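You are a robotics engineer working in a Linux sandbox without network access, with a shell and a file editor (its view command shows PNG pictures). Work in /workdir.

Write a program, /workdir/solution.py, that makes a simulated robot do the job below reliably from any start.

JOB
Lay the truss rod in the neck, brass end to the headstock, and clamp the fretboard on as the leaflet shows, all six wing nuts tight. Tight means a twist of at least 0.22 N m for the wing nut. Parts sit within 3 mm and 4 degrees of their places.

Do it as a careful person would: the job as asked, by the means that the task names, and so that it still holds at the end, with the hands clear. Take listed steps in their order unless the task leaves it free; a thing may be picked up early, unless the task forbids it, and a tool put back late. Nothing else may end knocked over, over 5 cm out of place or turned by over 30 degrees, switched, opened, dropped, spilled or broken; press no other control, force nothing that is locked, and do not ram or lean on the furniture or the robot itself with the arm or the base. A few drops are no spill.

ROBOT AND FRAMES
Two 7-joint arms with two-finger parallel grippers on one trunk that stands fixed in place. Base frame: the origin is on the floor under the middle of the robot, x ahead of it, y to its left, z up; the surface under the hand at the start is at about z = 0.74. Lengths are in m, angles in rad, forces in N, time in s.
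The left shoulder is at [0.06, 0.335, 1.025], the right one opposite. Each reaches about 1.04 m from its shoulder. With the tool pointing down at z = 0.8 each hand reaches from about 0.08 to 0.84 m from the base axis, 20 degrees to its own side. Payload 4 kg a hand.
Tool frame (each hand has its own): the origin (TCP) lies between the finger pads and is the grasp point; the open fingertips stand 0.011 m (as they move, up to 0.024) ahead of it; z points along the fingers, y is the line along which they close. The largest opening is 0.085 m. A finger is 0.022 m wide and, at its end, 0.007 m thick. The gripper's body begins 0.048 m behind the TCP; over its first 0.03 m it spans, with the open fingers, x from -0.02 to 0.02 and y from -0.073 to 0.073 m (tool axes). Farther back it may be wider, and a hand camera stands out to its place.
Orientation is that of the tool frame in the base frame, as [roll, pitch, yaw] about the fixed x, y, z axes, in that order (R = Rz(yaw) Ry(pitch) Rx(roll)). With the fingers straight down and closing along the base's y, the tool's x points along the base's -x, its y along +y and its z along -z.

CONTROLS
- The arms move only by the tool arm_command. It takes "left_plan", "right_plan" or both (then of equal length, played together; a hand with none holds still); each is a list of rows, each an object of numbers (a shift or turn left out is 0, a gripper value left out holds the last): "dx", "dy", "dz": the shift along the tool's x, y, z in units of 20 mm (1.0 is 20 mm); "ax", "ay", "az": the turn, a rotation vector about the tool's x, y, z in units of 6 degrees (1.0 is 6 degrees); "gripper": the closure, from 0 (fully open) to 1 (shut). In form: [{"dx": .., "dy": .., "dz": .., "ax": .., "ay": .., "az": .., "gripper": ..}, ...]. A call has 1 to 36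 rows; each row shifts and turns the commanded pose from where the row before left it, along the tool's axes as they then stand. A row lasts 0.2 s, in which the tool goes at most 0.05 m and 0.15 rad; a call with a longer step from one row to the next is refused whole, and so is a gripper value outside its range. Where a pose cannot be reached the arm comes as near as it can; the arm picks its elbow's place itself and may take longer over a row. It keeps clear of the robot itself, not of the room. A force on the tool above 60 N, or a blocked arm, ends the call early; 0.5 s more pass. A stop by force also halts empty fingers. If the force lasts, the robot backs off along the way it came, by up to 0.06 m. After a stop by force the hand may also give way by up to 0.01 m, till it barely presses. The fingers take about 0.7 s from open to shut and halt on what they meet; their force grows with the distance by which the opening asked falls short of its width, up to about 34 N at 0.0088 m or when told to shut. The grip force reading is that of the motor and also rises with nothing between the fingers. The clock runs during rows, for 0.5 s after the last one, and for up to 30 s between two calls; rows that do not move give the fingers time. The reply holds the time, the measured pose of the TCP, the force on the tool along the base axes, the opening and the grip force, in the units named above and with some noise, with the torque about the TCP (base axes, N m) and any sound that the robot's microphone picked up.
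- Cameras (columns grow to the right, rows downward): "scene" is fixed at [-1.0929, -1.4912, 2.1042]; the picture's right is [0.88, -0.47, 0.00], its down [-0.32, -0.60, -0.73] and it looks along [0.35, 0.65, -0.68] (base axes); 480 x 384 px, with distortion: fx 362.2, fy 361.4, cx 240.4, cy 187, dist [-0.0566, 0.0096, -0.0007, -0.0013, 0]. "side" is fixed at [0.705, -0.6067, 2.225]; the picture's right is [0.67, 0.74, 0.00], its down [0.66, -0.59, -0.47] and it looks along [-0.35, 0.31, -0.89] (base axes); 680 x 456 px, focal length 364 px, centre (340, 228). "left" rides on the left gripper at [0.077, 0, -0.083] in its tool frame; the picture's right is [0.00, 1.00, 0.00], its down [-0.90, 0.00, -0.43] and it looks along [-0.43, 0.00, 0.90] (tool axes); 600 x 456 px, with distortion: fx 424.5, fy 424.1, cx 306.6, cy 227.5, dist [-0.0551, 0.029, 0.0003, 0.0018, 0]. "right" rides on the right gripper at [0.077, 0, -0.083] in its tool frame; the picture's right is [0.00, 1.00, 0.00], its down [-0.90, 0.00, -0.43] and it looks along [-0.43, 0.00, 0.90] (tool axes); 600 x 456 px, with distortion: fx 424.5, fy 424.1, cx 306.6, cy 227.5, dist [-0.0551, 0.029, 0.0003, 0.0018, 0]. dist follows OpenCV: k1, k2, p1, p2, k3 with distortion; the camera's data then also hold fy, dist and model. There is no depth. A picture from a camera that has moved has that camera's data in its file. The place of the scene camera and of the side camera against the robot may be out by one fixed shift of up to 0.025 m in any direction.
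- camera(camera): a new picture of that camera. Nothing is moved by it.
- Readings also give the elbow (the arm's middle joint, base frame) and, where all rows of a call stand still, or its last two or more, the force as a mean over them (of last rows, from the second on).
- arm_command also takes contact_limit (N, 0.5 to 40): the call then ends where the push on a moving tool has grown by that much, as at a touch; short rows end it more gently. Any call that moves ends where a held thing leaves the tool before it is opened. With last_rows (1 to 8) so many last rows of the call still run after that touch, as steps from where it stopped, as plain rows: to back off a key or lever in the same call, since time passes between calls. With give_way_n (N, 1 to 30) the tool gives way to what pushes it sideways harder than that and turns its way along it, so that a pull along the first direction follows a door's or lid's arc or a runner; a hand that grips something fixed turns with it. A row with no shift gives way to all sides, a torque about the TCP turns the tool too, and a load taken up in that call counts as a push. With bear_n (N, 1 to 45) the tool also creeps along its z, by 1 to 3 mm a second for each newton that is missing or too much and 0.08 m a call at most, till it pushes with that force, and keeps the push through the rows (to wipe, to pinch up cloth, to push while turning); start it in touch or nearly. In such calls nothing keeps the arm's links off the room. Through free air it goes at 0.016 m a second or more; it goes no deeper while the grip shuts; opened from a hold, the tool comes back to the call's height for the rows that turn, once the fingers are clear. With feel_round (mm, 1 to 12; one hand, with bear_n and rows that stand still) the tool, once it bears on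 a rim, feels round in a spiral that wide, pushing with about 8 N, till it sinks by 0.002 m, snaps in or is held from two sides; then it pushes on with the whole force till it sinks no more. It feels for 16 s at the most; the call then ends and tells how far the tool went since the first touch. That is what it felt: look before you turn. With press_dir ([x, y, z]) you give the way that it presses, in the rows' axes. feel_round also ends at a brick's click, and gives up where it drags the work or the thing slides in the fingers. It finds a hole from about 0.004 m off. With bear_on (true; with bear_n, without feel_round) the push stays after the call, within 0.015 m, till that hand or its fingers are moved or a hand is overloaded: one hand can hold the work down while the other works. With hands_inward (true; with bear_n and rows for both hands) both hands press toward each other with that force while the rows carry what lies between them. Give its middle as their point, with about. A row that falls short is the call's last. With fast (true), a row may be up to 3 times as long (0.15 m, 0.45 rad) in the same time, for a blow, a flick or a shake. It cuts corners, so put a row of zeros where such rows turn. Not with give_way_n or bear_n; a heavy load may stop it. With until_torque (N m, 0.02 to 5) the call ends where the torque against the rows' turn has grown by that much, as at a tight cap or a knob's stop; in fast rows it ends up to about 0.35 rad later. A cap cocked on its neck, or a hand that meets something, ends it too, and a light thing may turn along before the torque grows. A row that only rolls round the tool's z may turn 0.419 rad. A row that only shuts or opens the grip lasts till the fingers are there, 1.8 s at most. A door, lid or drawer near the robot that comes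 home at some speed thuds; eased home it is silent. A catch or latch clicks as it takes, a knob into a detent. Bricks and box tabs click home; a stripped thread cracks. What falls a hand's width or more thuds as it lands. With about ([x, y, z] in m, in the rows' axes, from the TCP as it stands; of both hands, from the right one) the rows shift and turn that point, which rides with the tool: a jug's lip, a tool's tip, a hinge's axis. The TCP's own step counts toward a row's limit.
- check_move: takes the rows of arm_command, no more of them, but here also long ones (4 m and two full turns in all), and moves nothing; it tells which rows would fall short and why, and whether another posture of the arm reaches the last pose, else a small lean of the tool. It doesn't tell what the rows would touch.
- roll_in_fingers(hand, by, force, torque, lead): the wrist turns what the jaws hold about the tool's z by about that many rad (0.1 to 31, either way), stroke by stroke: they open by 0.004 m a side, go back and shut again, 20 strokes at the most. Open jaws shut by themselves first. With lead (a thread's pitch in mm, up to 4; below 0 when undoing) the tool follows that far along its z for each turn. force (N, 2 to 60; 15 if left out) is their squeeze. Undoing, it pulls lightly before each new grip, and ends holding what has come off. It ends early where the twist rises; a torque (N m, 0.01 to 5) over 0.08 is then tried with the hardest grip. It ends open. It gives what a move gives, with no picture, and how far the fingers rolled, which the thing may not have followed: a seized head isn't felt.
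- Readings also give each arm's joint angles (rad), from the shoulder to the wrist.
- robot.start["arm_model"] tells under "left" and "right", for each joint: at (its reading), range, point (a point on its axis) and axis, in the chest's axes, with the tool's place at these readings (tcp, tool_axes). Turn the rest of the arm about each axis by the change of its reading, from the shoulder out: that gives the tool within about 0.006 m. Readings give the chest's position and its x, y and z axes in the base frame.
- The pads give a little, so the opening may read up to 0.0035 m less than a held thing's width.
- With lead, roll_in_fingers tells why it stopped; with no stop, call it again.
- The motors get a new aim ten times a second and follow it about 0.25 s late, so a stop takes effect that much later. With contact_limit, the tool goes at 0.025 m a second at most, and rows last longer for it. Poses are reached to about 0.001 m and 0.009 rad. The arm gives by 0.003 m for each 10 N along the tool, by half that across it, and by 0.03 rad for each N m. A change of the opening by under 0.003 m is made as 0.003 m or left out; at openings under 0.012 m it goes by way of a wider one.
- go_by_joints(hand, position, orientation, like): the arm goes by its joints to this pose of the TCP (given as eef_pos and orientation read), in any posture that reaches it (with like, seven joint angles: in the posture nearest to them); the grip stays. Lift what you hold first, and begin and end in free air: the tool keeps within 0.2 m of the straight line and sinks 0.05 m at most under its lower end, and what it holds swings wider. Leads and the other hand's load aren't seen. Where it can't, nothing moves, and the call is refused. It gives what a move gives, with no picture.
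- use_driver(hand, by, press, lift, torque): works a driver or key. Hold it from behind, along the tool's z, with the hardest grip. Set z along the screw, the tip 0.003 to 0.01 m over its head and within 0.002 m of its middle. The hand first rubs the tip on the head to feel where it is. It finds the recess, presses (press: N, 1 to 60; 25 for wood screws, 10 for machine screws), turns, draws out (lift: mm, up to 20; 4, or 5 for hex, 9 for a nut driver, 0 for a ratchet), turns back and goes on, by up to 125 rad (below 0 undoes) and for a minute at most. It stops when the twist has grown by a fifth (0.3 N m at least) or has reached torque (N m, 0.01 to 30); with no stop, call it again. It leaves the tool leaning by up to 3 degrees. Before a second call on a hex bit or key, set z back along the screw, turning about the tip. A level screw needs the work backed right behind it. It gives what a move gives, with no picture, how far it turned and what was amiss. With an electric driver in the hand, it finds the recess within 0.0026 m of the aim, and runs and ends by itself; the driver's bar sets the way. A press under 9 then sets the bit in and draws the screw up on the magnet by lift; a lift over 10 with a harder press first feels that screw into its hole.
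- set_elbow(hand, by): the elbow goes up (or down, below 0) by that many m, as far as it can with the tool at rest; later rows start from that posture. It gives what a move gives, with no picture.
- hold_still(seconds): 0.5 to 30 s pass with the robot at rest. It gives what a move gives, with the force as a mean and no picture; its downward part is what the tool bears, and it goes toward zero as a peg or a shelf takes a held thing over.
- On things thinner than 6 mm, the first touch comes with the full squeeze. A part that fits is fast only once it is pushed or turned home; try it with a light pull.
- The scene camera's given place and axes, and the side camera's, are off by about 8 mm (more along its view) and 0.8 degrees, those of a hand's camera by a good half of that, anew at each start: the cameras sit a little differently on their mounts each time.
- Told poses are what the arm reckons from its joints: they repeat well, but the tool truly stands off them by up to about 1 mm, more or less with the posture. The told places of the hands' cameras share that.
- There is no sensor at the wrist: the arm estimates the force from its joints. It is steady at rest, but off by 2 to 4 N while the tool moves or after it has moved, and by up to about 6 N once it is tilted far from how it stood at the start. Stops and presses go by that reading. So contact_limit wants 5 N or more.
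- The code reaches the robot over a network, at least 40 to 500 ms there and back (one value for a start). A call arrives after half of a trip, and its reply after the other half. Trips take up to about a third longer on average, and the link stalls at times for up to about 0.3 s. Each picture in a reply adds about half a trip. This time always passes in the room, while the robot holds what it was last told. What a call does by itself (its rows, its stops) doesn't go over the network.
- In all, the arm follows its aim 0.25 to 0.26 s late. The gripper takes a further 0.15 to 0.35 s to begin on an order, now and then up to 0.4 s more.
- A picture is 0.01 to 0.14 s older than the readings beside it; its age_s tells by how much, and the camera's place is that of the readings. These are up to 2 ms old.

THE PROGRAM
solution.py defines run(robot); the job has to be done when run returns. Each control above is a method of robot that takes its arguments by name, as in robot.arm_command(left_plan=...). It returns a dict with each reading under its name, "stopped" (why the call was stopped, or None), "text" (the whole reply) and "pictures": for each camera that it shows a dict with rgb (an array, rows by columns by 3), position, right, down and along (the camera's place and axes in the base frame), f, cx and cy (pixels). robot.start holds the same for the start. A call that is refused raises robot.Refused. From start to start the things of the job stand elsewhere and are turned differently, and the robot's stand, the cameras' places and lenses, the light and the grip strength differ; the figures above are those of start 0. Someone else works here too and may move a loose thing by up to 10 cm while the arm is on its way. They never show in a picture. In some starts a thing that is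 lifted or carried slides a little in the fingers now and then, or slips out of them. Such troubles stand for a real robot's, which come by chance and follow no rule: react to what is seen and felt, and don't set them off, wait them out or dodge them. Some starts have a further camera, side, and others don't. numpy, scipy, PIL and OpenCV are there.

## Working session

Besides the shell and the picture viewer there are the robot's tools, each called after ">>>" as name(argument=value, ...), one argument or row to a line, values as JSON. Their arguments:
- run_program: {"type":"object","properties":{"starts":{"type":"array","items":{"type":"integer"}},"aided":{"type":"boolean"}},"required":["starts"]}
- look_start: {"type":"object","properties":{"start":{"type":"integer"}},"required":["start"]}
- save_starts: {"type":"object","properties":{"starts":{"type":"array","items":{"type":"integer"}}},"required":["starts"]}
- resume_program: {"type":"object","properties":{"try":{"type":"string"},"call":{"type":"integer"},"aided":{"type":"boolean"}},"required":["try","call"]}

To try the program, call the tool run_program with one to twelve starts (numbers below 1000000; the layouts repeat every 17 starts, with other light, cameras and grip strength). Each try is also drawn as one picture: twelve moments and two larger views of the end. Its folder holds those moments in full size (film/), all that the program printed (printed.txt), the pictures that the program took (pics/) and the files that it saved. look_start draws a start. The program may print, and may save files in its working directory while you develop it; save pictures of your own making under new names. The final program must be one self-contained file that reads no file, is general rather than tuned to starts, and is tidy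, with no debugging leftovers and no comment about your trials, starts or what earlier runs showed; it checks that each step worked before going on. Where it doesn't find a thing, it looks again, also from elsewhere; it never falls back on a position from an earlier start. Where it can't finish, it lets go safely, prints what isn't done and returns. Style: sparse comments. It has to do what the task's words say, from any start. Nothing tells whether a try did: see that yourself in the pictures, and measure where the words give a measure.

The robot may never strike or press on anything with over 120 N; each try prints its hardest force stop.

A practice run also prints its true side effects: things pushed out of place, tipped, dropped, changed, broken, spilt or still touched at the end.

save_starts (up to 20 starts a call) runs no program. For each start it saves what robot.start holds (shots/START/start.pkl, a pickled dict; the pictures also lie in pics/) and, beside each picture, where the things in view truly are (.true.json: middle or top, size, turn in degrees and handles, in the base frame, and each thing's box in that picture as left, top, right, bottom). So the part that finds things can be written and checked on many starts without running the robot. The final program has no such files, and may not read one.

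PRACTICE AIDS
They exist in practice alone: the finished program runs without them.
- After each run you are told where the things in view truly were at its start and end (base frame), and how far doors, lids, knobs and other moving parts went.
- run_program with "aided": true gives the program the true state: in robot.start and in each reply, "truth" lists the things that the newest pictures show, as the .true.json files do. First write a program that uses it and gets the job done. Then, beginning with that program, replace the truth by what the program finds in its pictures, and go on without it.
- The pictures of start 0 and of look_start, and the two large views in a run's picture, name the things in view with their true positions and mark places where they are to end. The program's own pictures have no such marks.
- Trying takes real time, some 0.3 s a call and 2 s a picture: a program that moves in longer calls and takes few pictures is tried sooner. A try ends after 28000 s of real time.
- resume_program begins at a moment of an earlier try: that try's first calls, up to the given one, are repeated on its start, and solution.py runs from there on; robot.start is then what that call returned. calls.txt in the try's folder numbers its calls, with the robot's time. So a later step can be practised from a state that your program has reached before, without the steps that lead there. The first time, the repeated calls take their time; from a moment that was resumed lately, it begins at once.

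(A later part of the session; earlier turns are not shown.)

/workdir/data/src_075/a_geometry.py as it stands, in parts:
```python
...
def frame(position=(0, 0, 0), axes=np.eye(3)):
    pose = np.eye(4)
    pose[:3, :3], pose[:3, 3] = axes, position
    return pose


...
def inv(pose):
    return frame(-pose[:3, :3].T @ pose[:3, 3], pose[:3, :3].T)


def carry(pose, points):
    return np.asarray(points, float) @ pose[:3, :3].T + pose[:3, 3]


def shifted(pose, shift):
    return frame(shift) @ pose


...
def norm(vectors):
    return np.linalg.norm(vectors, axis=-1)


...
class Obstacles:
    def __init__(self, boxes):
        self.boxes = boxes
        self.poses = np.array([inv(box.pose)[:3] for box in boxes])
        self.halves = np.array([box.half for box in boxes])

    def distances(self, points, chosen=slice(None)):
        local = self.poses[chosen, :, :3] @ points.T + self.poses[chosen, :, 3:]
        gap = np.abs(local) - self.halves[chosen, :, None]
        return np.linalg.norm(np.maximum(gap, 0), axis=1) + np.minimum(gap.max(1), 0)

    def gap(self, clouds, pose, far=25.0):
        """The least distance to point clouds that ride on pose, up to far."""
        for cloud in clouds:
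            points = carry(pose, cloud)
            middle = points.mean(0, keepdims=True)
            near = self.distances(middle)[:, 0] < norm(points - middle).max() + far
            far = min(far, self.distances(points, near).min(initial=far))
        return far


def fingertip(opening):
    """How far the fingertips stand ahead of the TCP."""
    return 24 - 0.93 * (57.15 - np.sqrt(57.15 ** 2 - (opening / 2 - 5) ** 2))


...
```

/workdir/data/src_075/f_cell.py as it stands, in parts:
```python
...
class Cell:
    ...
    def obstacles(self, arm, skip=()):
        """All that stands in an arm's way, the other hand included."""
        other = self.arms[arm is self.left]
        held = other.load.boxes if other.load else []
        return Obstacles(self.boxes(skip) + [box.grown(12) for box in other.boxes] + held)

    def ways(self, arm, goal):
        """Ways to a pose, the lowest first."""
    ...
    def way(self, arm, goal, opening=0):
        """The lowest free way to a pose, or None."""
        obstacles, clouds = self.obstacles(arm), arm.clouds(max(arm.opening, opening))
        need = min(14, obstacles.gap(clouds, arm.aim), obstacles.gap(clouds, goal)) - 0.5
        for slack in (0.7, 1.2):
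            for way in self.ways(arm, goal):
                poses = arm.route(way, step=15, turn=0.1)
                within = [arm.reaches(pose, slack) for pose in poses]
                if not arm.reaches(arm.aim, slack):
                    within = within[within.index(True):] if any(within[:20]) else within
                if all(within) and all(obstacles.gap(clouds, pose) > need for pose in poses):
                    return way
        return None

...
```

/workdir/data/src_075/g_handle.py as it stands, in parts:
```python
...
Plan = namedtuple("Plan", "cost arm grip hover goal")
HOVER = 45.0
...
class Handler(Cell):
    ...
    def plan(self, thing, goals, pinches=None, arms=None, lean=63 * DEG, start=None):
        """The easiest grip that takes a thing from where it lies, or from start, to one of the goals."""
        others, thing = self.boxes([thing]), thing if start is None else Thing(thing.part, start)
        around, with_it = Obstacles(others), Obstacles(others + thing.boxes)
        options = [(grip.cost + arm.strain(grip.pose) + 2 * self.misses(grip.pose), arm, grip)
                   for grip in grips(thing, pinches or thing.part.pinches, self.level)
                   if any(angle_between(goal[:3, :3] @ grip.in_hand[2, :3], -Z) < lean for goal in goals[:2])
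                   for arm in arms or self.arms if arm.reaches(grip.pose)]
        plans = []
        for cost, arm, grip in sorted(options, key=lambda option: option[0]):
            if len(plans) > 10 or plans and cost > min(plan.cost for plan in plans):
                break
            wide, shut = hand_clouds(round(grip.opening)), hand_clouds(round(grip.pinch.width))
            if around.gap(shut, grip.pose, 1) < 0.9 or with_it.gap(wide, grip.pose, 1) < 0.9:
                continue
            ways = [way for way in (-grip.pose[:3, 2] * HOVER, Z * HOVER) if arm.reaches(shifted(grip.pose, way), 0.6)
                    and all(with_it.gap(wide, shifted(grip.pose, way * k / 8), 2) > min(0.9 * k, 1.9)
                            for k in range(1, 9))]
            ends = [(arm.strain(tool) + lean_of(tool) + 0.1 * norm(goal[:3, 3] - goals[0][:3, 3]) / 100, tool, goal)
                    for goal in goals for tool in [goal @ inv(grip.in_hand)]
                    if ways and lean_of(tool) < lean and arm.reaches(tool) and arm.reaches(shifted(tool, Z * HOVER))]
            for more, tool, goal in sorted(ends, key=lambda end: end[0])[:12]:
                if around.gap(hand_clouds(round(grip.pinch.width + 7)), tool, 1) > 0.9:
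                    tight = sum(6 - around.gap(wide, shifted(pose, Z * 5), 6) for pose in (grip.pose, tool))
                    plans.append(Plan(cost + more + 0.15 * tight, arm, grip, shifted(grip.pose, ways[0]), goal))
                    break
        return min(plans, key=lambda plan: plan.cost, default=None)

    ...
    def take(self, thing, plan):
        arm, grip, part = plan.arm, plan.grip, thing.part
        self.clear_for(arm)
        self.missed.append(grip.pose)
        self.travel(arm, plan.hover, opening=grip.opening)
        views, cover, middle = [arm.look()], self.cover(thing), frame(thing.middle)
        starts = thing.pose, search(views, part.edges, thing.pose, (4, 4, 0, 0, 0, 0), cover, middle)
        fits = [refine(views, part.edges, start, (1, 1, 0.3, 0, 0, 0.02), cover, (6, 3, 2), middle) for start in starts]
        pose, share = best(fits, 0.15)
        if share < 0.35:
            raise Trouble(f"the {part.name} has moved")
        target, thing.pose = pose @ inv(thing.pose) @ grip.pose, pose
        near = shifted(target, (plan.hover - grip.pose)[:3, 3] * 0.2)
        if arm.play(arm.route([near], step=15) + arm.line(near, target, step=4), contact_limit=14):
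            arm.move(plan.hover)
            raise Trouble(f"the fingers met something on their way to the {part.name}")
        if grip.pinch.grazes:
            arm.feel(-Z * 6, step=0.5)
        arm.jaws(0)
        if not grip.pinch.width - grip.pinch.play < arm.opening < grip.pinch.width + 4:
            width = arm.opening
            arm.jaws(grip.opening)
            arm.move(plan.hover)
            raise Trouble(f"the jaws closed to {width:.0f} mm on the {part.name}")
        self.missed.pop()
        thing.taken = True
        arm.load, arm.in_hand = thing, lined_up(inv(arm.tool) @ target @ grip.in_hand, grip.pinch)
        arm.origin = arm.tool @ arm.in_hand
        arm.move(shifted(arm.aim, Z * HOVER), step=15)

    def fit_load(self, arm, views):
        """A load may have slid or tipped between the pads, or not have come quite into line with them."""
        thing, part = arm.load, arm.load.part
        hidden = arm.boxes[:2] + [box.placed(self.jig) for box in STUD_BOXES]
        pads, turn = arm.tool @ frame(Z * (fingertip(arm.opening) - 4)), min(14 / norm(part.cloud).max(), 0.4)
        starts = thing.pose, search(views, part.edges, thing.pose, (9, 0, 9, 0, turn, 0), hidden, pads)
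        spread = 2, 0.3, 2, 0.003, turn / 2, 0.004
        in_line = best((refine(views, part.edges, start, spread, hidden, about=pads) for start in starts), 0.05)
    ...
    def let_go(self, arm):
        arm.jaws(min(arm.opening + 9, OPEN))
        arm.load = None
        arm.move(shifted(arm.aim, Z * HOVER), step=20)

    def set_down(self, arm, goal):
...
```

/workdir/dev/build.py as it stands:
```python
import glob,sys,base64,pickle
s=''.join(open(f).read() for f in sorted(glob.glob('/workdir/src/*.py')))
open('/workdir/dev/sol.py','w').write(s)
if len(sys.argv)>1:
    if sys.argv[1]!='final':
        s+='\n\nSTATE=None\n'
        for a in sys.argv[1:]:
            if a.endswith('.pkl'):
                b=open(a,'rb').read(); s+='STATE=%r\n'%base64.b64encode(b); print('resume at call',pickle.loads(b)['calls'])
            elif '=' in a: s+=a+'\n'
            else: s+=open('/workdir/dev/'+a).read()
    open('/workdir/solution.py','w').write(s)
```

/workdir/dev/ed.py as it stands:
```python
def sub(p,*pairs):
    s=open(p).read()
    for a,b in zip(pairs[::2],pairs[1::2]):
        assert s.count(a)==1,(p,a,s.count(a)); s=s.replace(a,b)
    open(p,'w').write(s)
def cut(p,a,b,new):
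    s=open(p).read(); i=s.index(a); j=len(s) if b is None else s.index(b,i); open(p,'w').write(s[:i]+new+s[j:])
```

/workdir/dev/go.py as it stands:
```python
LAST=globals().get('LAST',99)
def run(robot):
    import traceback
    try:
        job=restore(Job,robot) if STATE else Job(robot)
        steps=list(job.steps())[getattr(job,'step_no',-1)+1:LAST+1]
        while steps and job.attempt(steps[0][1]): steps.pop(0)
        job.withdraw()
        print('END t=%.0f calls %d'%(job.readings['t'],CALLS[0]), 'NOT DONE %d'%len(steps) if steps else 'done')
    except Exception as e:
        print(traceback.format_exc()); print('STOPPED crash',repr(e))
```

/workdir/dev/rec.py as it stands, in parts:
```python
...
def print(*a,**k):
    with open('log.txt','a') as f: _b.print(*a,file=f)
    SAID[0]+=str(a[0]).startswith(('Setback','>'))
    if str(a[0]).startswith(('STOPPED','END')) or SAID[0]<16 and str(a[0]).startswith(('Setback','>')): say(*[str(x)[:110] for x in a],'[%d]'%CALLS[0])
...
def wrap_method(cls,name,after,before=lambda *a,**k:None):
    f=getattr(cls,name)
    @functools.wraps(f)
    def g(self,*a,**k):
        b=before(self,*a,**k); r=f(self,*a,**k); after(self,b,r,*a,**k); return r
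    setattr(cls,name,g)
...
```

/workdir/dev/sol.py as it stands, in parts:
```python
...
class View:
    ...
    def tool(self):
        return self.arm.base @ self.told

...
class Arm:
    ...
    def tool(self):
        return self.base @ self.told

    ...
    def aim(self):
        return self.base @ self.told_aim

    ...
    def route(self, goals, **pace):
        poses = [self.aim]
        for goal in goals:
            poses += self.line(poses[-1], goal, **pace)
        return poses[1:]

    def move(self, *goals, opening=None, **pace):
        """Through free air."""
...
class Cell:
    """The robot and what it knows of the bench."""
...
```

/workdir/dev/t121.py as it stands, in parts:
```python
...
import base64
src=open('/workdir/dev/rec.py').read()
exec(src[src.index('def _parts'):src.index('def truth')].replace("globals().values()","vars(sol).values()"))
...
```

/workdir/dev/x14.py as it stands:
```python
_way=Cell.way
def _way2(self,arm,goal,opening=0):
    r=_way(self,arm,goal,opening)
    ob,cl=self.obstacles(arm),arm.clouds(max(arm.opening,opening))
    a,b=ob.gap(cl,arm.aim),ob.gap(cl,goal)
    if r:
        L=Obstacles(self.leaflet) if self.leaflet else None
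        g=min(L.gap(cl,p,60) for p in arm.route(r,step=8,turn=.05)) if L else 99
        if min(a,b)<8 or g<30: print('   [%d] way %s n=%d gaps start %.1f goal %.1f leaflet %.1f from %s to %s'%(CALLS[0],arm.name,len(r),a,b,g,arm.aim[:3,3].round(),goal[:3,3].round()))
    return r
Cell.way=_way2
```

```bash
cd /workdir && cat > dev/p1.py <<'EOF'
import sys; sys.path.insert(0,'/workdir/dev')
from ed import *
A='/workdir/src/a_geometry.py'; F='/workdir/src/f_cell.py'; G='/workdir/src/g_handle.py'
sub(A,'''        self.poses = np.array([inv(box.pose)[:3] for box in boxes])
        self.halves = np.array([box.half for box in boxes])
''','''        self.poses = np.reshape([inv(box.pose)[:3] for box in boxes], (-1, 3, 4))
        self.halves = np.reshape([box.half for box in boxes], (-1, 3))
''')
cut(A,'    def gap(self, clouds','\n\ndef fingertip','''    def gaps(self, clouds, pose, far=25.0):
        """Each box's least distance to point clouds that ride on pose, up to far."""
        gaps = np.full(len(self.boxes), float(far))
        for cloud in clouds:
            points = carry(pose, cloud)
            middle = points.mean(0, keepdims=True)
            near = self.distances(middle)[:, 0] < norm(points - middle).max() + gaps
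            gaps[near] = np.minimum(gaps[near], self.distances(points, near).min(1))
        return gaps

    def gap(self, clouds, pose, far=25.0):
        return self.gaps(clouds, pose, far).min(initial=far)
''')
sub(F,'''        need = min(14, obstacles.gap(clouds, arm.aim), obstacles.gap(clouds, goal)) - 0.5
        for slack in (0.7, 1.2):
''','''        # The leaflet is so light that it would be swept along unfelt.
        light = np.array([box in self.leaflet for box in obstacles.boxes])
        at_ends = np.minimum(obstacles.gaps(clouds, arm.aim), obstacles.gaps(clouds, goal))
        narrow = np.minimum(at_ends, np.where(light, 14, np.clip(at_ends.min(), 3, 14)))
        wide = np.where(light, at_ends, narrow)
        for slack, need in ((0.7, wide), (1.2, narrow)):
''','''                if all(within) and all(obstacles.gap(clouds, pose) > need for pose in poses):
''','''                if all(within) and all(np.all(obstacles.gaps(clouds, pose) > need - 0.5) for pose in poses):
''')
sub(G,'''        arm.origin = arm.tool @ arm.in_hand
        arm.move(shifted(arm.aim, Z * HOVER), step=15)
''','''        arm.origin = arm.tool @ arm.in_hand
        self.rise(arm)

    def rise(self, arm, step=15):
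        """Take the hand straight up, or back along its own axis where the leaflet leans over it."""
        leaflet, clouds, up = Obstacles(self.leaflet), arm.clouds(arm.opening), shifted(arm.aim, Z * HOVER)
        need = leaflet.gap(clouds, arm.aim, 12) - 1
        free = all(leaflet.gap(clouds, pose) > need for pose in arm.route([up], step=8))
        arm.move(up if free else arm.aim @ frame(-Z * HOVER), step=step)
''','''        arm.load = None
        arm.move(shifted(arm.aim, Z * HOVER), step=20)
''','''        arm.load = None
        self.rise(arm, 20)
''','''        around, with_it = Obstacles(others), Obstacles(others + thing.boxes)
        options = [(grip.cost''','''        around, with_it, leaflet = Obstacles(others), Obstacles(others + thing.boxes), Obstacles(self.leaflet)
        options = [(grip.cost''','''                    plans.append(Plan(cost + more + 0.15 * tight, arm, grip, shifted(grip.pose, ways[0]), goal))
''','''                    hover = shifted(grip.pose, ways[0])
                    tight += sum(12 - leaflet.gap(wide, pose, 12) for pose in (hover, shifted(grip.pose, Z * HOVER)))
                    plans.append(Plan(cost + more + 0.15 * tight, arm, grip, hover, goal))
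''')
EOF
python3 dev/p1.py && python3 dev/build.py && cd dev && python3 t121.py 2>&1 | cut -c1-200
```

```text
gaps -8.77540791271656 9.671665761600593 ['-', np.float64(-8.8), '-', '-', '-'] [  980. -1000.   600.]
[array([ 766., -306.,  879.]), array([545., 155., 879.]), array([545., 155., 879.])]
[ 916. -300.  812.] head 48 [[80, 80, 80, 73, 80, 80, 80], [80, 80, 80, 76, 80, 80, 47]]
[ 896. -301.  821.] head 48 [[80, 80, 80, 65, 80, 80, 80], [80, 80, 80, 71, 80, 80, 50]]
[ 876. -302.  830.] head 48 [[80, 80, 80, 58, 80, 80, 80], [80, 80, 80, 69, 80, 80, 55]]
[ 856. -303.  839.] head 48 [[80, 80, 80, 56, 80, 80, 76], [80, 80, 80, 70, 80, 80, 68]]
[ 836. -303.  848.] head 48 [[80, 80, 80, 57, 80, 80, 68], [80, 80, 80, 73, 80, 80, 80]]
[ 816. -304.  857.] head 48 [[80, 80, 80, 60, 80, 80, 66], [80, 80, 80, 76, 80, 80, 80]]
[ 796. -305.  866.] head 48 [[80, 80, 80, 64, 80, 80, 71], [80, 80, 80, 80, 80, 80, 80]]
[ 776. -306.  875.] head 48 [[80, 80, 80, 68, 80, 80, 80], [80, 80, 80, 80, 80, 80, 80]]
[ 766. -306.  879.] head 48 [[80, 80, 80, 71, 80, 80, 80], [80, 80, 80, 80, 80, 80, 80]]
[ 758. -291.  879.] head 46 [[80, 80, 80, 68, 80, 80, 80], [80, 80, 80, 80, 80, 80, 80]]
[ 744. -260.  879.] head 43 [[80, 80, 80, 69, 80, 80, 64], [80, 80, 80, 80, 80, 80, 80]]
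[ 729. -229.  879.] head 40 [[80, 80, 80, 80, 80, 80, 55], [80, 80, 80, 80, 80, 80, 80]]
[ 714. -199.  879.] head 37 [[80, 80, 80, 80, 80, 80, 59], [80, 80, 80, 80, 80, 80, 80]]
[ 699. -168.  879.] head 33 [[80, 80, 80, 80, 80, 80, 70], [80, 80, 80, 80, 80, 80, 80]]
[ 685. -137.  879.] head 30 [[80, 80, 80, 80, 80, 80, 80], [80, 80, 80, 80, 80, 80, 80]]
[ 670. -106.  879.] head 27 [[80, 80, 80, 80, 80, 80, 80], [80, 80, 80, 80, 80, 80, 80]]
[655. -75. 879.] head 24 [[80, 80, 80, 80, 80, 80, 80], [80, 80, 80, 80, 80, 80, 80]]
[640. -45. 879.] head 21 [[80, 80, 80, 80, 80, 80, 80], [80, 80, 80, 80, 80, 80, 80]]
[626. -14. 879.] head 18 [[80, 80, 80, 80, 80, 80, 80], [80, 80, 80, 80, 80, 80, 80]]
[611.  17. 879.] head 14 [[80, 80, 80, 80, 80, 80, 80], [80, 80, 80, 80, 80, 80, 80]]
[596.  48. 879.] head 11 [[80, 80, 80, 80, 80, 80, 80], [80, 80, 80, 80, 80, 80, 80]]
[582.  78. 879.] head 8 [[80, 80, 80, 80, 80, 80, 80], [80, 80, 80, 80, 80, 80, 80]]
[567. 109. 879.] head 5 [[80, 80, 80, 80, 80, 80, 80], [80, 80, 80, 80, 80, 80, 80]]
[552. 140. 879.] head 2 [[80, 80, 80, 80, 80, 80, 80], [80, 80, 80, 80, 80, 80, 80]]
[545. 155. 879.] head 0 [[80, 80, 80, 80, 80, 80, 80], [80, 80, 80, 80, 80, 80, 80]]
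[545. 155. 879.] head 0 [[80, 80, 80, 80, 80, 80, 80], [80, 80, 80, 80, 80, 80, 80]]
```

```bash
cd /workdir && python3 dev/build.py LAST=11 rec.py runs/067_start96/ck_10.pkl go.py x14.py && grep -n "## step" runs/067_start96/log.txt | tail -22 | head -8; grep -n "## step" runs/077_start134/log.txt | head
```

```text
resume at call 503
22:## step 3 put call 150 t=282
32:## step 4 put call 208 t=400
39:## step 5 put call 247 t=471
45:## step 6 put call 273 t=528
51:## step 7 put call 296 t=576
58:## step 8 run_down call 324 t=637
67:## step 9 run_down call 415 t=895
76:## step 10 run_down call 503 t=1144
1:## step -1 set_up call 0 t=0
3:## step 0 lay_rod call 71 t=108
9:## step 1 put call 108 t=176
15:## step 2 put call 147 t=236
22:## step 3 put call 182 t=301
29:## step 4 put call 220 t=369
36:## step 5 put call 267 t=458
43:## step 6 put call 294 t=510
49:## step 7 put call 321 t=558
```

>>> resume_program(
  try="067_start96",
  call=503,
)

```text
start 96: the program ran to its end; ended at 1436 s after 102 calls; force stops 0; side effects: none; picture: runs/081_start96/film.png
truly, at the start (base frame, m): blue truss rod middle [0.758, 0.321, 0.745], turned -92.0 degrees; slotted rosewood fretboard middle [0.691, 0.347, 0.76], turned -87.0 degrees; long maple caul middle [0.68, -0.139, 0.752], turned -90.0 degrees; brass locating pin middle [0.579, -0.247, 0.766], turned -85.0 degrees; brass locating pin middle [0.584, -0.303, 0.766], turned -85.0 degrees; red clamp bar middle [0.751, 0.024, 0.746], turned -8.0 degrees; red clamp bar middle [0.747, -0.162, 0.746], turned -9.0 degrees; red clamp bar middle [0.745, -0.344, 0.746], turned -1.0 degrees; wing nut middle [0.906, -0.16, 0.748], turned -153.0 degrees; wing nut middle [0.486, -0.253, 0.757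], turned -19.0 degrees; wing nut middle [0.377, -0.428, 0.748], turned 42.0 degrees; wing nut middle [0.656, -0.434, 0.748], turned 124.0 degrees; wing nut middle [0.592, -0.202, 0.757], turned 160.0 degrees; wing nut board middle [0.534, -0.28, 0.75], turned -85.0 degrees; neck clamping jig middle [0.557, 0.19, 0.79], turned -90.0 degrees; short brace middle [0.567, -0.564, 0.745], turned 0.0 degrees
truly, at the end (base frame, m): blue truss rod middle [0.557, 0.114, 0.783], turned -90.0 degrees; slotted rosewood fretboard middle [0.557, 0.105, 0.791], turned -90.0 degrees; long maple caul middle [0.557, 0.106, 0.806], turned -90.0 degrees; red clamp bar middle [0.558, -0.045, 0.824], turned -90.0 degrees; red clamp bar middle [0.557, 0.105, 0.824], turned -91.0 degrees; red clamp bar middle [0.557, 0.255, 0.824], turned -90.0 degrees; wing nut middle [0.51, 0.105, 0.841], turned -142.0 degrees; wing nut middle [0.377, -0.428, 0.748], turned 42.0 degrees; short tone bar middle [0.432, -0.608, 0.747], turned 2.0 degrees; long tone bar middle [0.442, -0.652, 0.747], turned -1.0 degrees; short brace middle [0.567, -0.564, 0.745], turned 0.0 degrees; red-marked cross brace middle [0.497, -0.698, 0.747], turned 0.0 degrees; short brace middle [0.607, -0.652, 0.745], turned -2.0 degrees; black speed knob middle [0.429, 0.811, 0.747], turned -90.0 degrees; black speed knob middle [0.367, 0.823, 0.747], turned -90.0 degrees; wing nut board middle [0.534, -0.28, 0.75], turned -85.0 degrees
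END t=1436 calls 605 done [605]
```

```bash
cd /workdir && cat runs/081_start96/log.txt | cut -c1-220; cat dev/audit.py; cd dev && python3 audit.py 081
```

```text
## step 10 run_down call 504 t=1145
  [512] take wing nut [ 910.28 -169.53  748.43] yaw -152.2 tilt 90.0 right: width 18 open 35 lean 36 twist -2.5 stretch 701 cost 4.6 -> goal tilt 90 lean 37 twist 2.0
   [512] way right n=1 gaps start 25.0 goal 11.1 leaflet 11.1 from [ 879. -198.  816.] to [ 878. -183.  803.]
     got width 10.0
   [519] way right n=4 gaps start 7.0 goal 25.0 leaflet 7.6 from [ 899. -166.  812.] to [388.  -0. 801.]
  [534] take wing nut [396.48  -7.4  748.35] yaw -178.9 tilt 90.0 left: width 38 open 50 lean 54 twist 1.4 stretch 347 cost 2.8 -> goal tilt 0 lean 36 twist 0.8
     grazed after 2.2 F [0.7 1.5 2.5]
     got width 38.4
  [560] take wing nut [397.21  -0.13 739.87] yaw 174.2 tilt 0.0 left: width 17 open 29 lean 0 twist 2.5 stretch 478 cost 0.9 -> goal tilt 0 lean 0 twist 0.1
     got width 16.8
   [574] in hand, 1 views: share 0.93 slid 0.9 [-0.6 -0.   0.3 -0.   0.5 -0.1]
END t=1436 calls 605 done
"""How far the leaflet has moved between the first and the last frames of a try's film (px of the film, about 6.5 mm each)."""
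from pv import *
def scene_project(run,P):
    j=json.load(open(run+'/pics/000_scene.json')); R=np.array([j['right'],j['down'],j['along']]); L=(P-np.array(j['position'])*1000)@R.T
    x=L[:,:2]/L[:,2:]; r2=(x**2).sum(1,keepdims=True); d=j.get('dist',[0]*5); x=x*(1+d[0]*r2+d[1]*r2**2)
    h,w=cv2.imread(run+'/pics/000_scene.png').shape[:2]; s=min(640/w,400/h)
    return (x*[j['f'],j.get('fy',j['f'])]+[j['cx'],j['cy']])*s+[(640-w*s)/2,(400-h*s)/2], norm(P.mean(0)-np.array(j['position'])*1000)/j['f']/s
def audit(run):
    c,vs=survey_of(run); L=find_leaflet(vs,c.bench)
    if L is None: return 'no leaflet found',None
    fs=[cv2.imread(f) for f in sorted(glob.glob(run+'/film/*.png'))]; G=[cv2.cvtColor(f,cv2.COLOR_BGR2GRAY).astype(np.float32) for f in fs]
    P=carry(L@frame(axes=rot(X*30*DEG)),np.array([(x,0,z) for x in np.linspace(-210,210,11) for z in np.linspace(0,297,8)]))
    uv,mm=scene_project(run,P); shifts=[]; h,r=5,7
    for u,v in np.int32(uv):
        if not(h+r<u<640-h-r-1 and h+r<v<400-h-r-1): continue
        best=(0,None)
        for a in G[:3]:
            t=a[v-h:v+h+1,u-h:u+h+1]
            if t.std()<8: continue
            for b in G[-2:]:
                m=cv2.matchTemplate(b[v-h-r:v+h+r+1,u-h-r:u+h+r+1],t,cv2.TM_CCOEFF_NORMED); k=np.unravel_index(m.argmax(),m.shape)
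                if m.max()>best[0]: best=(m.max(),np.array(k)-r)
        if best[0]>.9: shifts.append(norm(best[1]))
    shifts=np.array(shifts); lo,hi=np.int32(uv.min(0)-25).clip(0),np.int32(uv.max(0)+25)
    crop=np.hstack([cv2.resize(f[lo[1]:hi[1],lo[0]:hi[0]],(200,200),interpolation=cv2.INTER_CUBIC) for f in (fs[1],fs[-1])])
    return (len(shifts),int((shifts<.5).sum()),round(float(np.median(shifts)*mm),1) if len(shifts) else None),crop
if __name__=='__main__':
    bad=[];n=0
    for p in sys.argv[1:]:
        for run in sorted(glob.glob('/workdir/runs/%s_*'%p)):
            r,crop=audit(run); n+=1
            if isinstance(r,str) or r[1]<0.7*r[0] or r[1]<15:
                print(os.path.basename(run),'matched, unmoved, median mm:',r)
                if crop is not None: cv2.putText(crop,os.path.basename(run),(3,14),0,.5,(0,255,255),1); bad.append(crop)
    print(n,'tries,',len(bad),'doubtful')
    if bad: sheet(bad,'audit.png',4)Traceback (most recent call last):
  File "/workdir/dev/audit.py", line 31, in <module>
    r,crop=audit(run); n+=1
           ~~~~~^^^^^
  File "/workdir/dev/audit.py", line 9, in audit
    c,vs=survey_of(run); L=find_leaflet(vs,c.bench)
         ~~~~~~~~~^^^^^
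  File "/workdir/dev/pv.py", line 14, in survey_of
    for arm in c.arms: arm.bench_colour=bench_colour([v for v in vs if v.arm is arm],740)
                                        ~~~~~~~~~~~~^^^^^^^^^^^^^^^^^^^^^^^^^^^^^^^^^^^^^
  File "/workdir/dev/sol.py", line 706, in bench_colour
    colours = np.log(1.0 + np.concatenate([sample(v.rgb, v.project(points[v.sees(points)])[None])[0] for v in views]))
                           ~~~~~~~~~~~~~~^^^^^^^^^^^^^^^^^^^^^^^^^^^^^^^^^^^^^^^^^^^^^^^^^^^^^^^^^^^^^^^^^^^^^^^^^^^^
ValueError: need at least one array to concatenate
```

```bash
cd /workdir/dev && cat > t124.py <<'EOF'
import cv2,glob,sys,numpy as np
run=sys.argv[1]
fs=[cv2.imread(f) for f in sorted(glob.glob(run+'/film/*.png'))]
print(len(fs),fs[0].shape)
a,b=fs[0],fs[-1]
d=cv2.absdiff(a,b)*3
cv2.imwrite('/workdir/view/d.png',np.hstack([a,b,d])[:, :])
EOF
python3 t124.py ../runs/081_start96
```

```text
12 (400, 640, 3)
```

View /workdir/view/d.png

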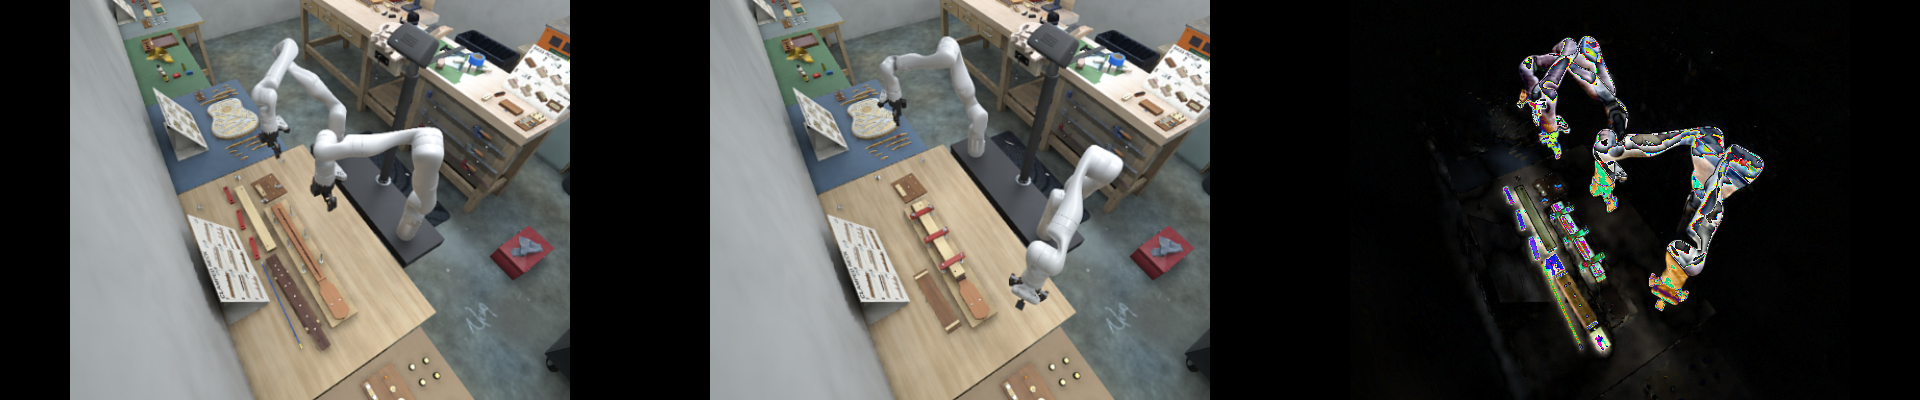

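```bash
cd /workdir && cat runs/077_start134/log.txt | tail -12 | cut -c1-200; ls runs/ | tail -8; for r in 078 079 080; do head -3 runs/${r}_*/calls.txt | cut -c1-150; done; grep -n "^3[6-9][0-9]" runs/076_start134/calls.txt | cut -c1-120 | head -40
```

```text
   [309] in hand, 1 views: share 0.52 slid 0.9 [-0.3 -0.1 -0.4  0.   0.7 -0. ]
   [312] lowered True: off [-0.   0.4  0.2] F [-0.7 -0.4  1.2]
   [320] seated clamp bar True share 1.00 off 0.4 [ 0.   0.   0.3 -0.   0.1 -0.1]
## step 7 put call 321 t=558
  [327] take clamp bar [ 915.63 -379.37  751.49] yaw 94.4 tilt 0.0 right: width 25 open 69 lean 40 twist -0.8 stretch 703 cost 4.7 -> goal tilt 0 lean 40 twist -1.0
     got width 25.2
   [334] way right n=3 gaps start 10.0 goal 10.0 leaflet 12.2 from [ 908. -372.  811.] to [548. 155. 884.]
   [338] in hand, 1 views: share 0.68 slid 6.0 [ 2.1  0.3  1.  -2.7  0.6  3. ]
   [342] in hand, 2 views: share 0.77 slid 6.0 [ 2.2  0.2  1.3 -2.5  0.4  3.1]
   [345] lowered True: off [0.8 0.5 0.9] F [-1.5 -1.2  3.8]
   [353] seated clamp bar True share 0.47 off 1.2 [ 0.6 -0.4  0.5 -0.   0.3  0.1]
END t=622 calls 355 done
076_start132
076_start133
076_start134
077_start134
078_start134
079_start134
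080_start96
081_start96
1 0.2 s check_move
2 7.1 s arm_command
3 7.4 s check_move
1 0.2 s check_move
2 7.1 s arm_command
3 7.4 s check_move
1 0.3 s check_move
2 7.3 s arm_command
3 7.7 s check_move
360:360 622.5 s check_move
361:361 624.2 s arm_command
362:362 624.5 s check_move
363:363 628.2 s arm_command
364:364 629.5 s hold_still
365:365 629.8 s camera
366:366 630.1 s check_move
367:367 633.0 s arm_command
368:368 634.3 s hold_still
369:369 634.5 s camera
370:370 635.0 s check_move
371:371 638.1 s arm_command
372:372 639.3 s hold_still
373:373 639.6 s camera
374:374 640.0 s check_move
375:375 642.8 s arm_command
376:376 644.0 s hold_still
377:377 644.3 s camera
378:378 647.7 s check_move
379:379 652.4 s arm_command
380:380 653.7 s hold_still
381:381 653.9 s camera
382:382 655.1 s check_move
383:383 659.2 s arm_command
384:384 660.4 s hold_still
385:385 660.6 s camera
386:386 664.0 s arm_command
387:387 666.0 s arm_command
388:388 668.5 s arm_command
389:389 668.8 s check_move
390:390 673.8 s arm_command
391:391 675.1 s hold_still
392:392 675.3 s camera
393:393 675.9 s check_move
394:394 679.8 s arm_command
395:395 681.0 s hold_still
396:396 681.3 s camera
397:397 683.7 s arm_command
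398:398 687.1 s arm_command
399:399 692.0 s arm_command
```

```bash
cd /workdir && head -3 runs/078_start134/log.txt | cut -c1-150; python3 dev/build.py LAST=8 rec.py runs/077_start134/ck_07.pkl go.py x14.py
```

```text
resume at call 321head: cannot open 'runs/078_start134/log.txt' for reading: No such file or directory
```

>>> resume_program(
  try="076_start134",
  call=377,
)

```text
start 134: the program ran to its end; ended at 781 s after 78 calls; force stops 0; side effects: none; picture: runs/082_start134/film.png
truly, at the start (base frame, m): blue truss rod middle [0.762, 0.235, 0.745], turned -90.0 degrees; slotted rosewood fretboard middle [0.699, 0.291, 0.76], turned -86.0 degrees; long maple caul middle [0.682, -0.285, 0.752], turned -93.0 degrees; brass locating pin middle [0.6, -0.342, 0.766], turned -90.0 degrees; brass locating pin middle [0.6, -0.398, 0.766], turned -90.0 degrees; red clamp bar middle [0.75, -0.128, 0.746], turned 1.0 degrees; red clamp bar middle [0.799, -0.325, 0.746], turned -65.0 degrees; red clamp bar middle [0.916, -0.379, 0.746], turned -176.0 degrees; wing nut middle [0.438, -0.323, 0.748], turned -172.0 degrees; wing nut middle [0.781, -0.241, 0.748], turned 167.0 degrees; wing nut middle [0.397, -0.433, 0.748], turned -169.0 degrees; wing nut middle [0.584, -0.296, 0.757], turned -87.0 degrees; wing nut middle [0.531, -0.292, 0.757], turned -97.0 degrees; neck clamping jig middle [0.557, 0.09, 0.79], turned -90.0 degrees; wing nut board middle [0.552, -0.37, 0.75], turned -90.0 degrees; fretboard rest middle [0.699, 0.291, 0.748], turned -86.0 degrees
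truly, at the end (base frame, m): blue truss rod middle [0.557, 0.014, 0.783], turned -90.0 degrees; slotted rosewood fretboard middle [0.557, 0.005, 0.791], turned -90.0 degrees; long maple caul middle [0.557, 0.006, 0.806], turned -90.0 degrees; brass locating pin middle [0.569, 0.2, 0.792], turned -46.0 degrees; red clamp bar middle [0.558, -0.145, 0.824], turned -90.0 degrees; red clamp bar middle [0.558, 0.005, 0.824], turned -90.0 degrees; red clamp bar middle [0.556, 0.154, 0.824], turned 90.0 degrees; wing nut middle [0.438, -0.323, 0.748], turned -172.0 degrees; wing nut middle [0.781, -0.241, 0.748], turned 167.0 degrees; wing nut middle [0.397, -0.433, 0.748], turned -169.0 degrees; wing nut middle [0.584, -0.292, 0.757], turned -87.0 degrees; wing nut middle [0.298, -0.097, 0.748], turned -68.0 degrees; wing nut middle [0.531, -0.289, 0.757], turned -97.0 degrees; short tone bar middle [0.432, -0.708, 0.747], turned 2.0 degrees; black speed knob middle [0.429, 0.711, 0.747], turned -90.0 degrees; black speed knob middle [0.367, 0.723, 0.747], turned -90.0 degrees
Setback: the left hand was stopped on its way: the arm fell short. [324]
Setback: the right hand was stopped on its way: the arm fell short. [347]
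END t=781 calls 399 done [399]
```

```bash
cd /workdir && cat runs/082_start134/log.txt | cut -c1-220; python3 dev/t124.py runs/082_start134; cat dev/x15.py
```

```text
## step 7 put call 322 t=646
   [324] left rows 17 {} -> [-145.73  690.43  988.41] lean 9 miss [-575.73  130.43   -1.59   -0.31   -9.33   61.74] joints [-1.41  0.51  1.2   1.7  -0.63  1.37  1.17] F [ 1.2 -0.4  0.4]
Setback: the left hand was stopped on its way: the arm fell short.
   [327] unwound left [-1.41  0.51  1.2   1.7  -0.63  1.37  1.17] -> [-0.04  0.15 -0.02  1.9  -0.06  0.26  0.07] at [ 633.  335. 1090.]
   [347] right rows 14 {} -> [ 436.95  -13.44 1098.85] lean 9 miss [-30.43  75.94  44.93  -2.44  -4.9    8.36] joints [ 0.52  0.35 -0.36  1.29  0.23  1.4  -0.18] F [ 0.3 -1.2 -1. ]
Setback: the right hand was stopped on its way: the arm fell short.
   [367] stock boar(557,-370,746) bar(936,-291,746) nut(585,-293,751) nut(531,-290,751) nut(439,-324,751) nut(781,-242,751) nut(399,-434,751) nut(303,-106,751)
   [367] way right n=1 gaps start 25.0 goal 25.0 leaflet 29.9 from [ 512. -285. 1142.] to [ 892. -293.  812.]
  [371] take clamp bar [ 935.1  -290.09  751.31] yaw 92.7 tilt 0.0 right: width 25 open 69 lean 50 twist 1.0 stretch 723 cost 5.3 -> goal tilt 0 lean 50 twist -1.1
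   [371] way right n=1 gaps start 25.0 goal 6.4 leaflet 31.9 from [ 892. -293.  812.] to [ 927. -299.  810.]
     got width 25.2
   [378] way right n=3 gaps start -5.9 goal 10.0 leaflet 51.1 from [ 926. -300.  809.] to [544. 155. 880.]
   [382] in hand, 1 views: share 0.42 slid 7.3 [ 2.9 -0.8  4.5  0.1  3.  -0.1]
   [386] in hand, 2 views: share 0.70 slid 7.8 [ 5.3 -0.9  5.1  0.2 -1.  -0.2]
   [389] lowered True: off [-1.2  0.8  1.5] F [2.  1.9 4.1]
   [397] seated clamp bar True share 0.86 off 1.6 [-0.8 -0.8  0.9 -0.  -0.2  0. ]
END t=781 calls 399 done
12 (400, 640, 3)
def run(robot):
    job=restore(Job,robot); arm=job.right
    say(repr(arm.tool.round(3).tolist()),arm.opening,arm.reading('joint angles'))
    say('gap',[[round(Obstacles([b]).gap([c],arm.tool,60)) for c in hand_clouds(round(arm.opening))] for b in job.leaflet])
    v=arm.look()
    say([(t['name'],t['centre'],t['yaw']) for t in robot.camera(camera='scene').get('truth',[]) if 'leaflet' in t['name']])
```

View /workdir/view/d.png

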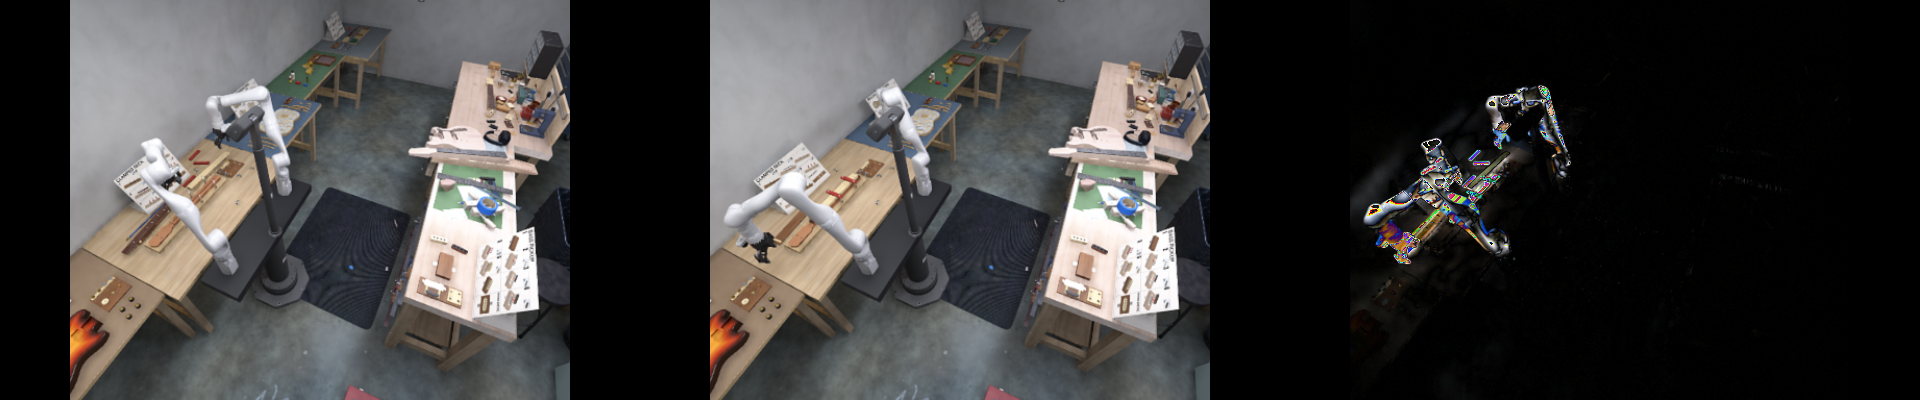

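```bash
cd /workdir && cat > dev/x16.py <<'EOF'
_way=Cell.way
def _way2(self,arm,goal,opening=0):
    r=_way(self,arm,goal,opening)
    ob,cl=self.obstacles(arm),arm.clouds(max(arm.opening,opening))
    a,b=ob.gap(cl,arm.aim),ob.gap(cl,goal)
    if r:
        g=min(Obstacles(self.leaflet).gap(cl,p,60) for p in arm.route(r,step=8,turn=.05))
        if min(a,b)<2 or g<20: print('   [%d] way %s n=%d gaps start %.1f goal %.1f leaflet %.1f from %s to %s'%(CALLS[0],arm.name,len(r),a,b,g,arm.aim[:3,3].round(),goal[:3,3].round()))
    else: print('   [%d] NO WAY %s gaps start %.1f goal %.1f from %s to %s'%(CALLS[0],arm.name,a,b,arm.aim[:3,3].round(),goal[:3,3].round()))
    return r
Cell.way=_way2
wrap_method(Handler,'rise',lambda s,b,r,arm,*a:norm((arm.tool[:3,3]-b)[:2])>4 and print('> rose aslant',(arm.tool[:3,3]-b).round()),lambda s,arm,*a:arm.tool[:3,3])
EOF
python3 dev/build.py rec.py go.py x16.py
```

```text
(no output)
```

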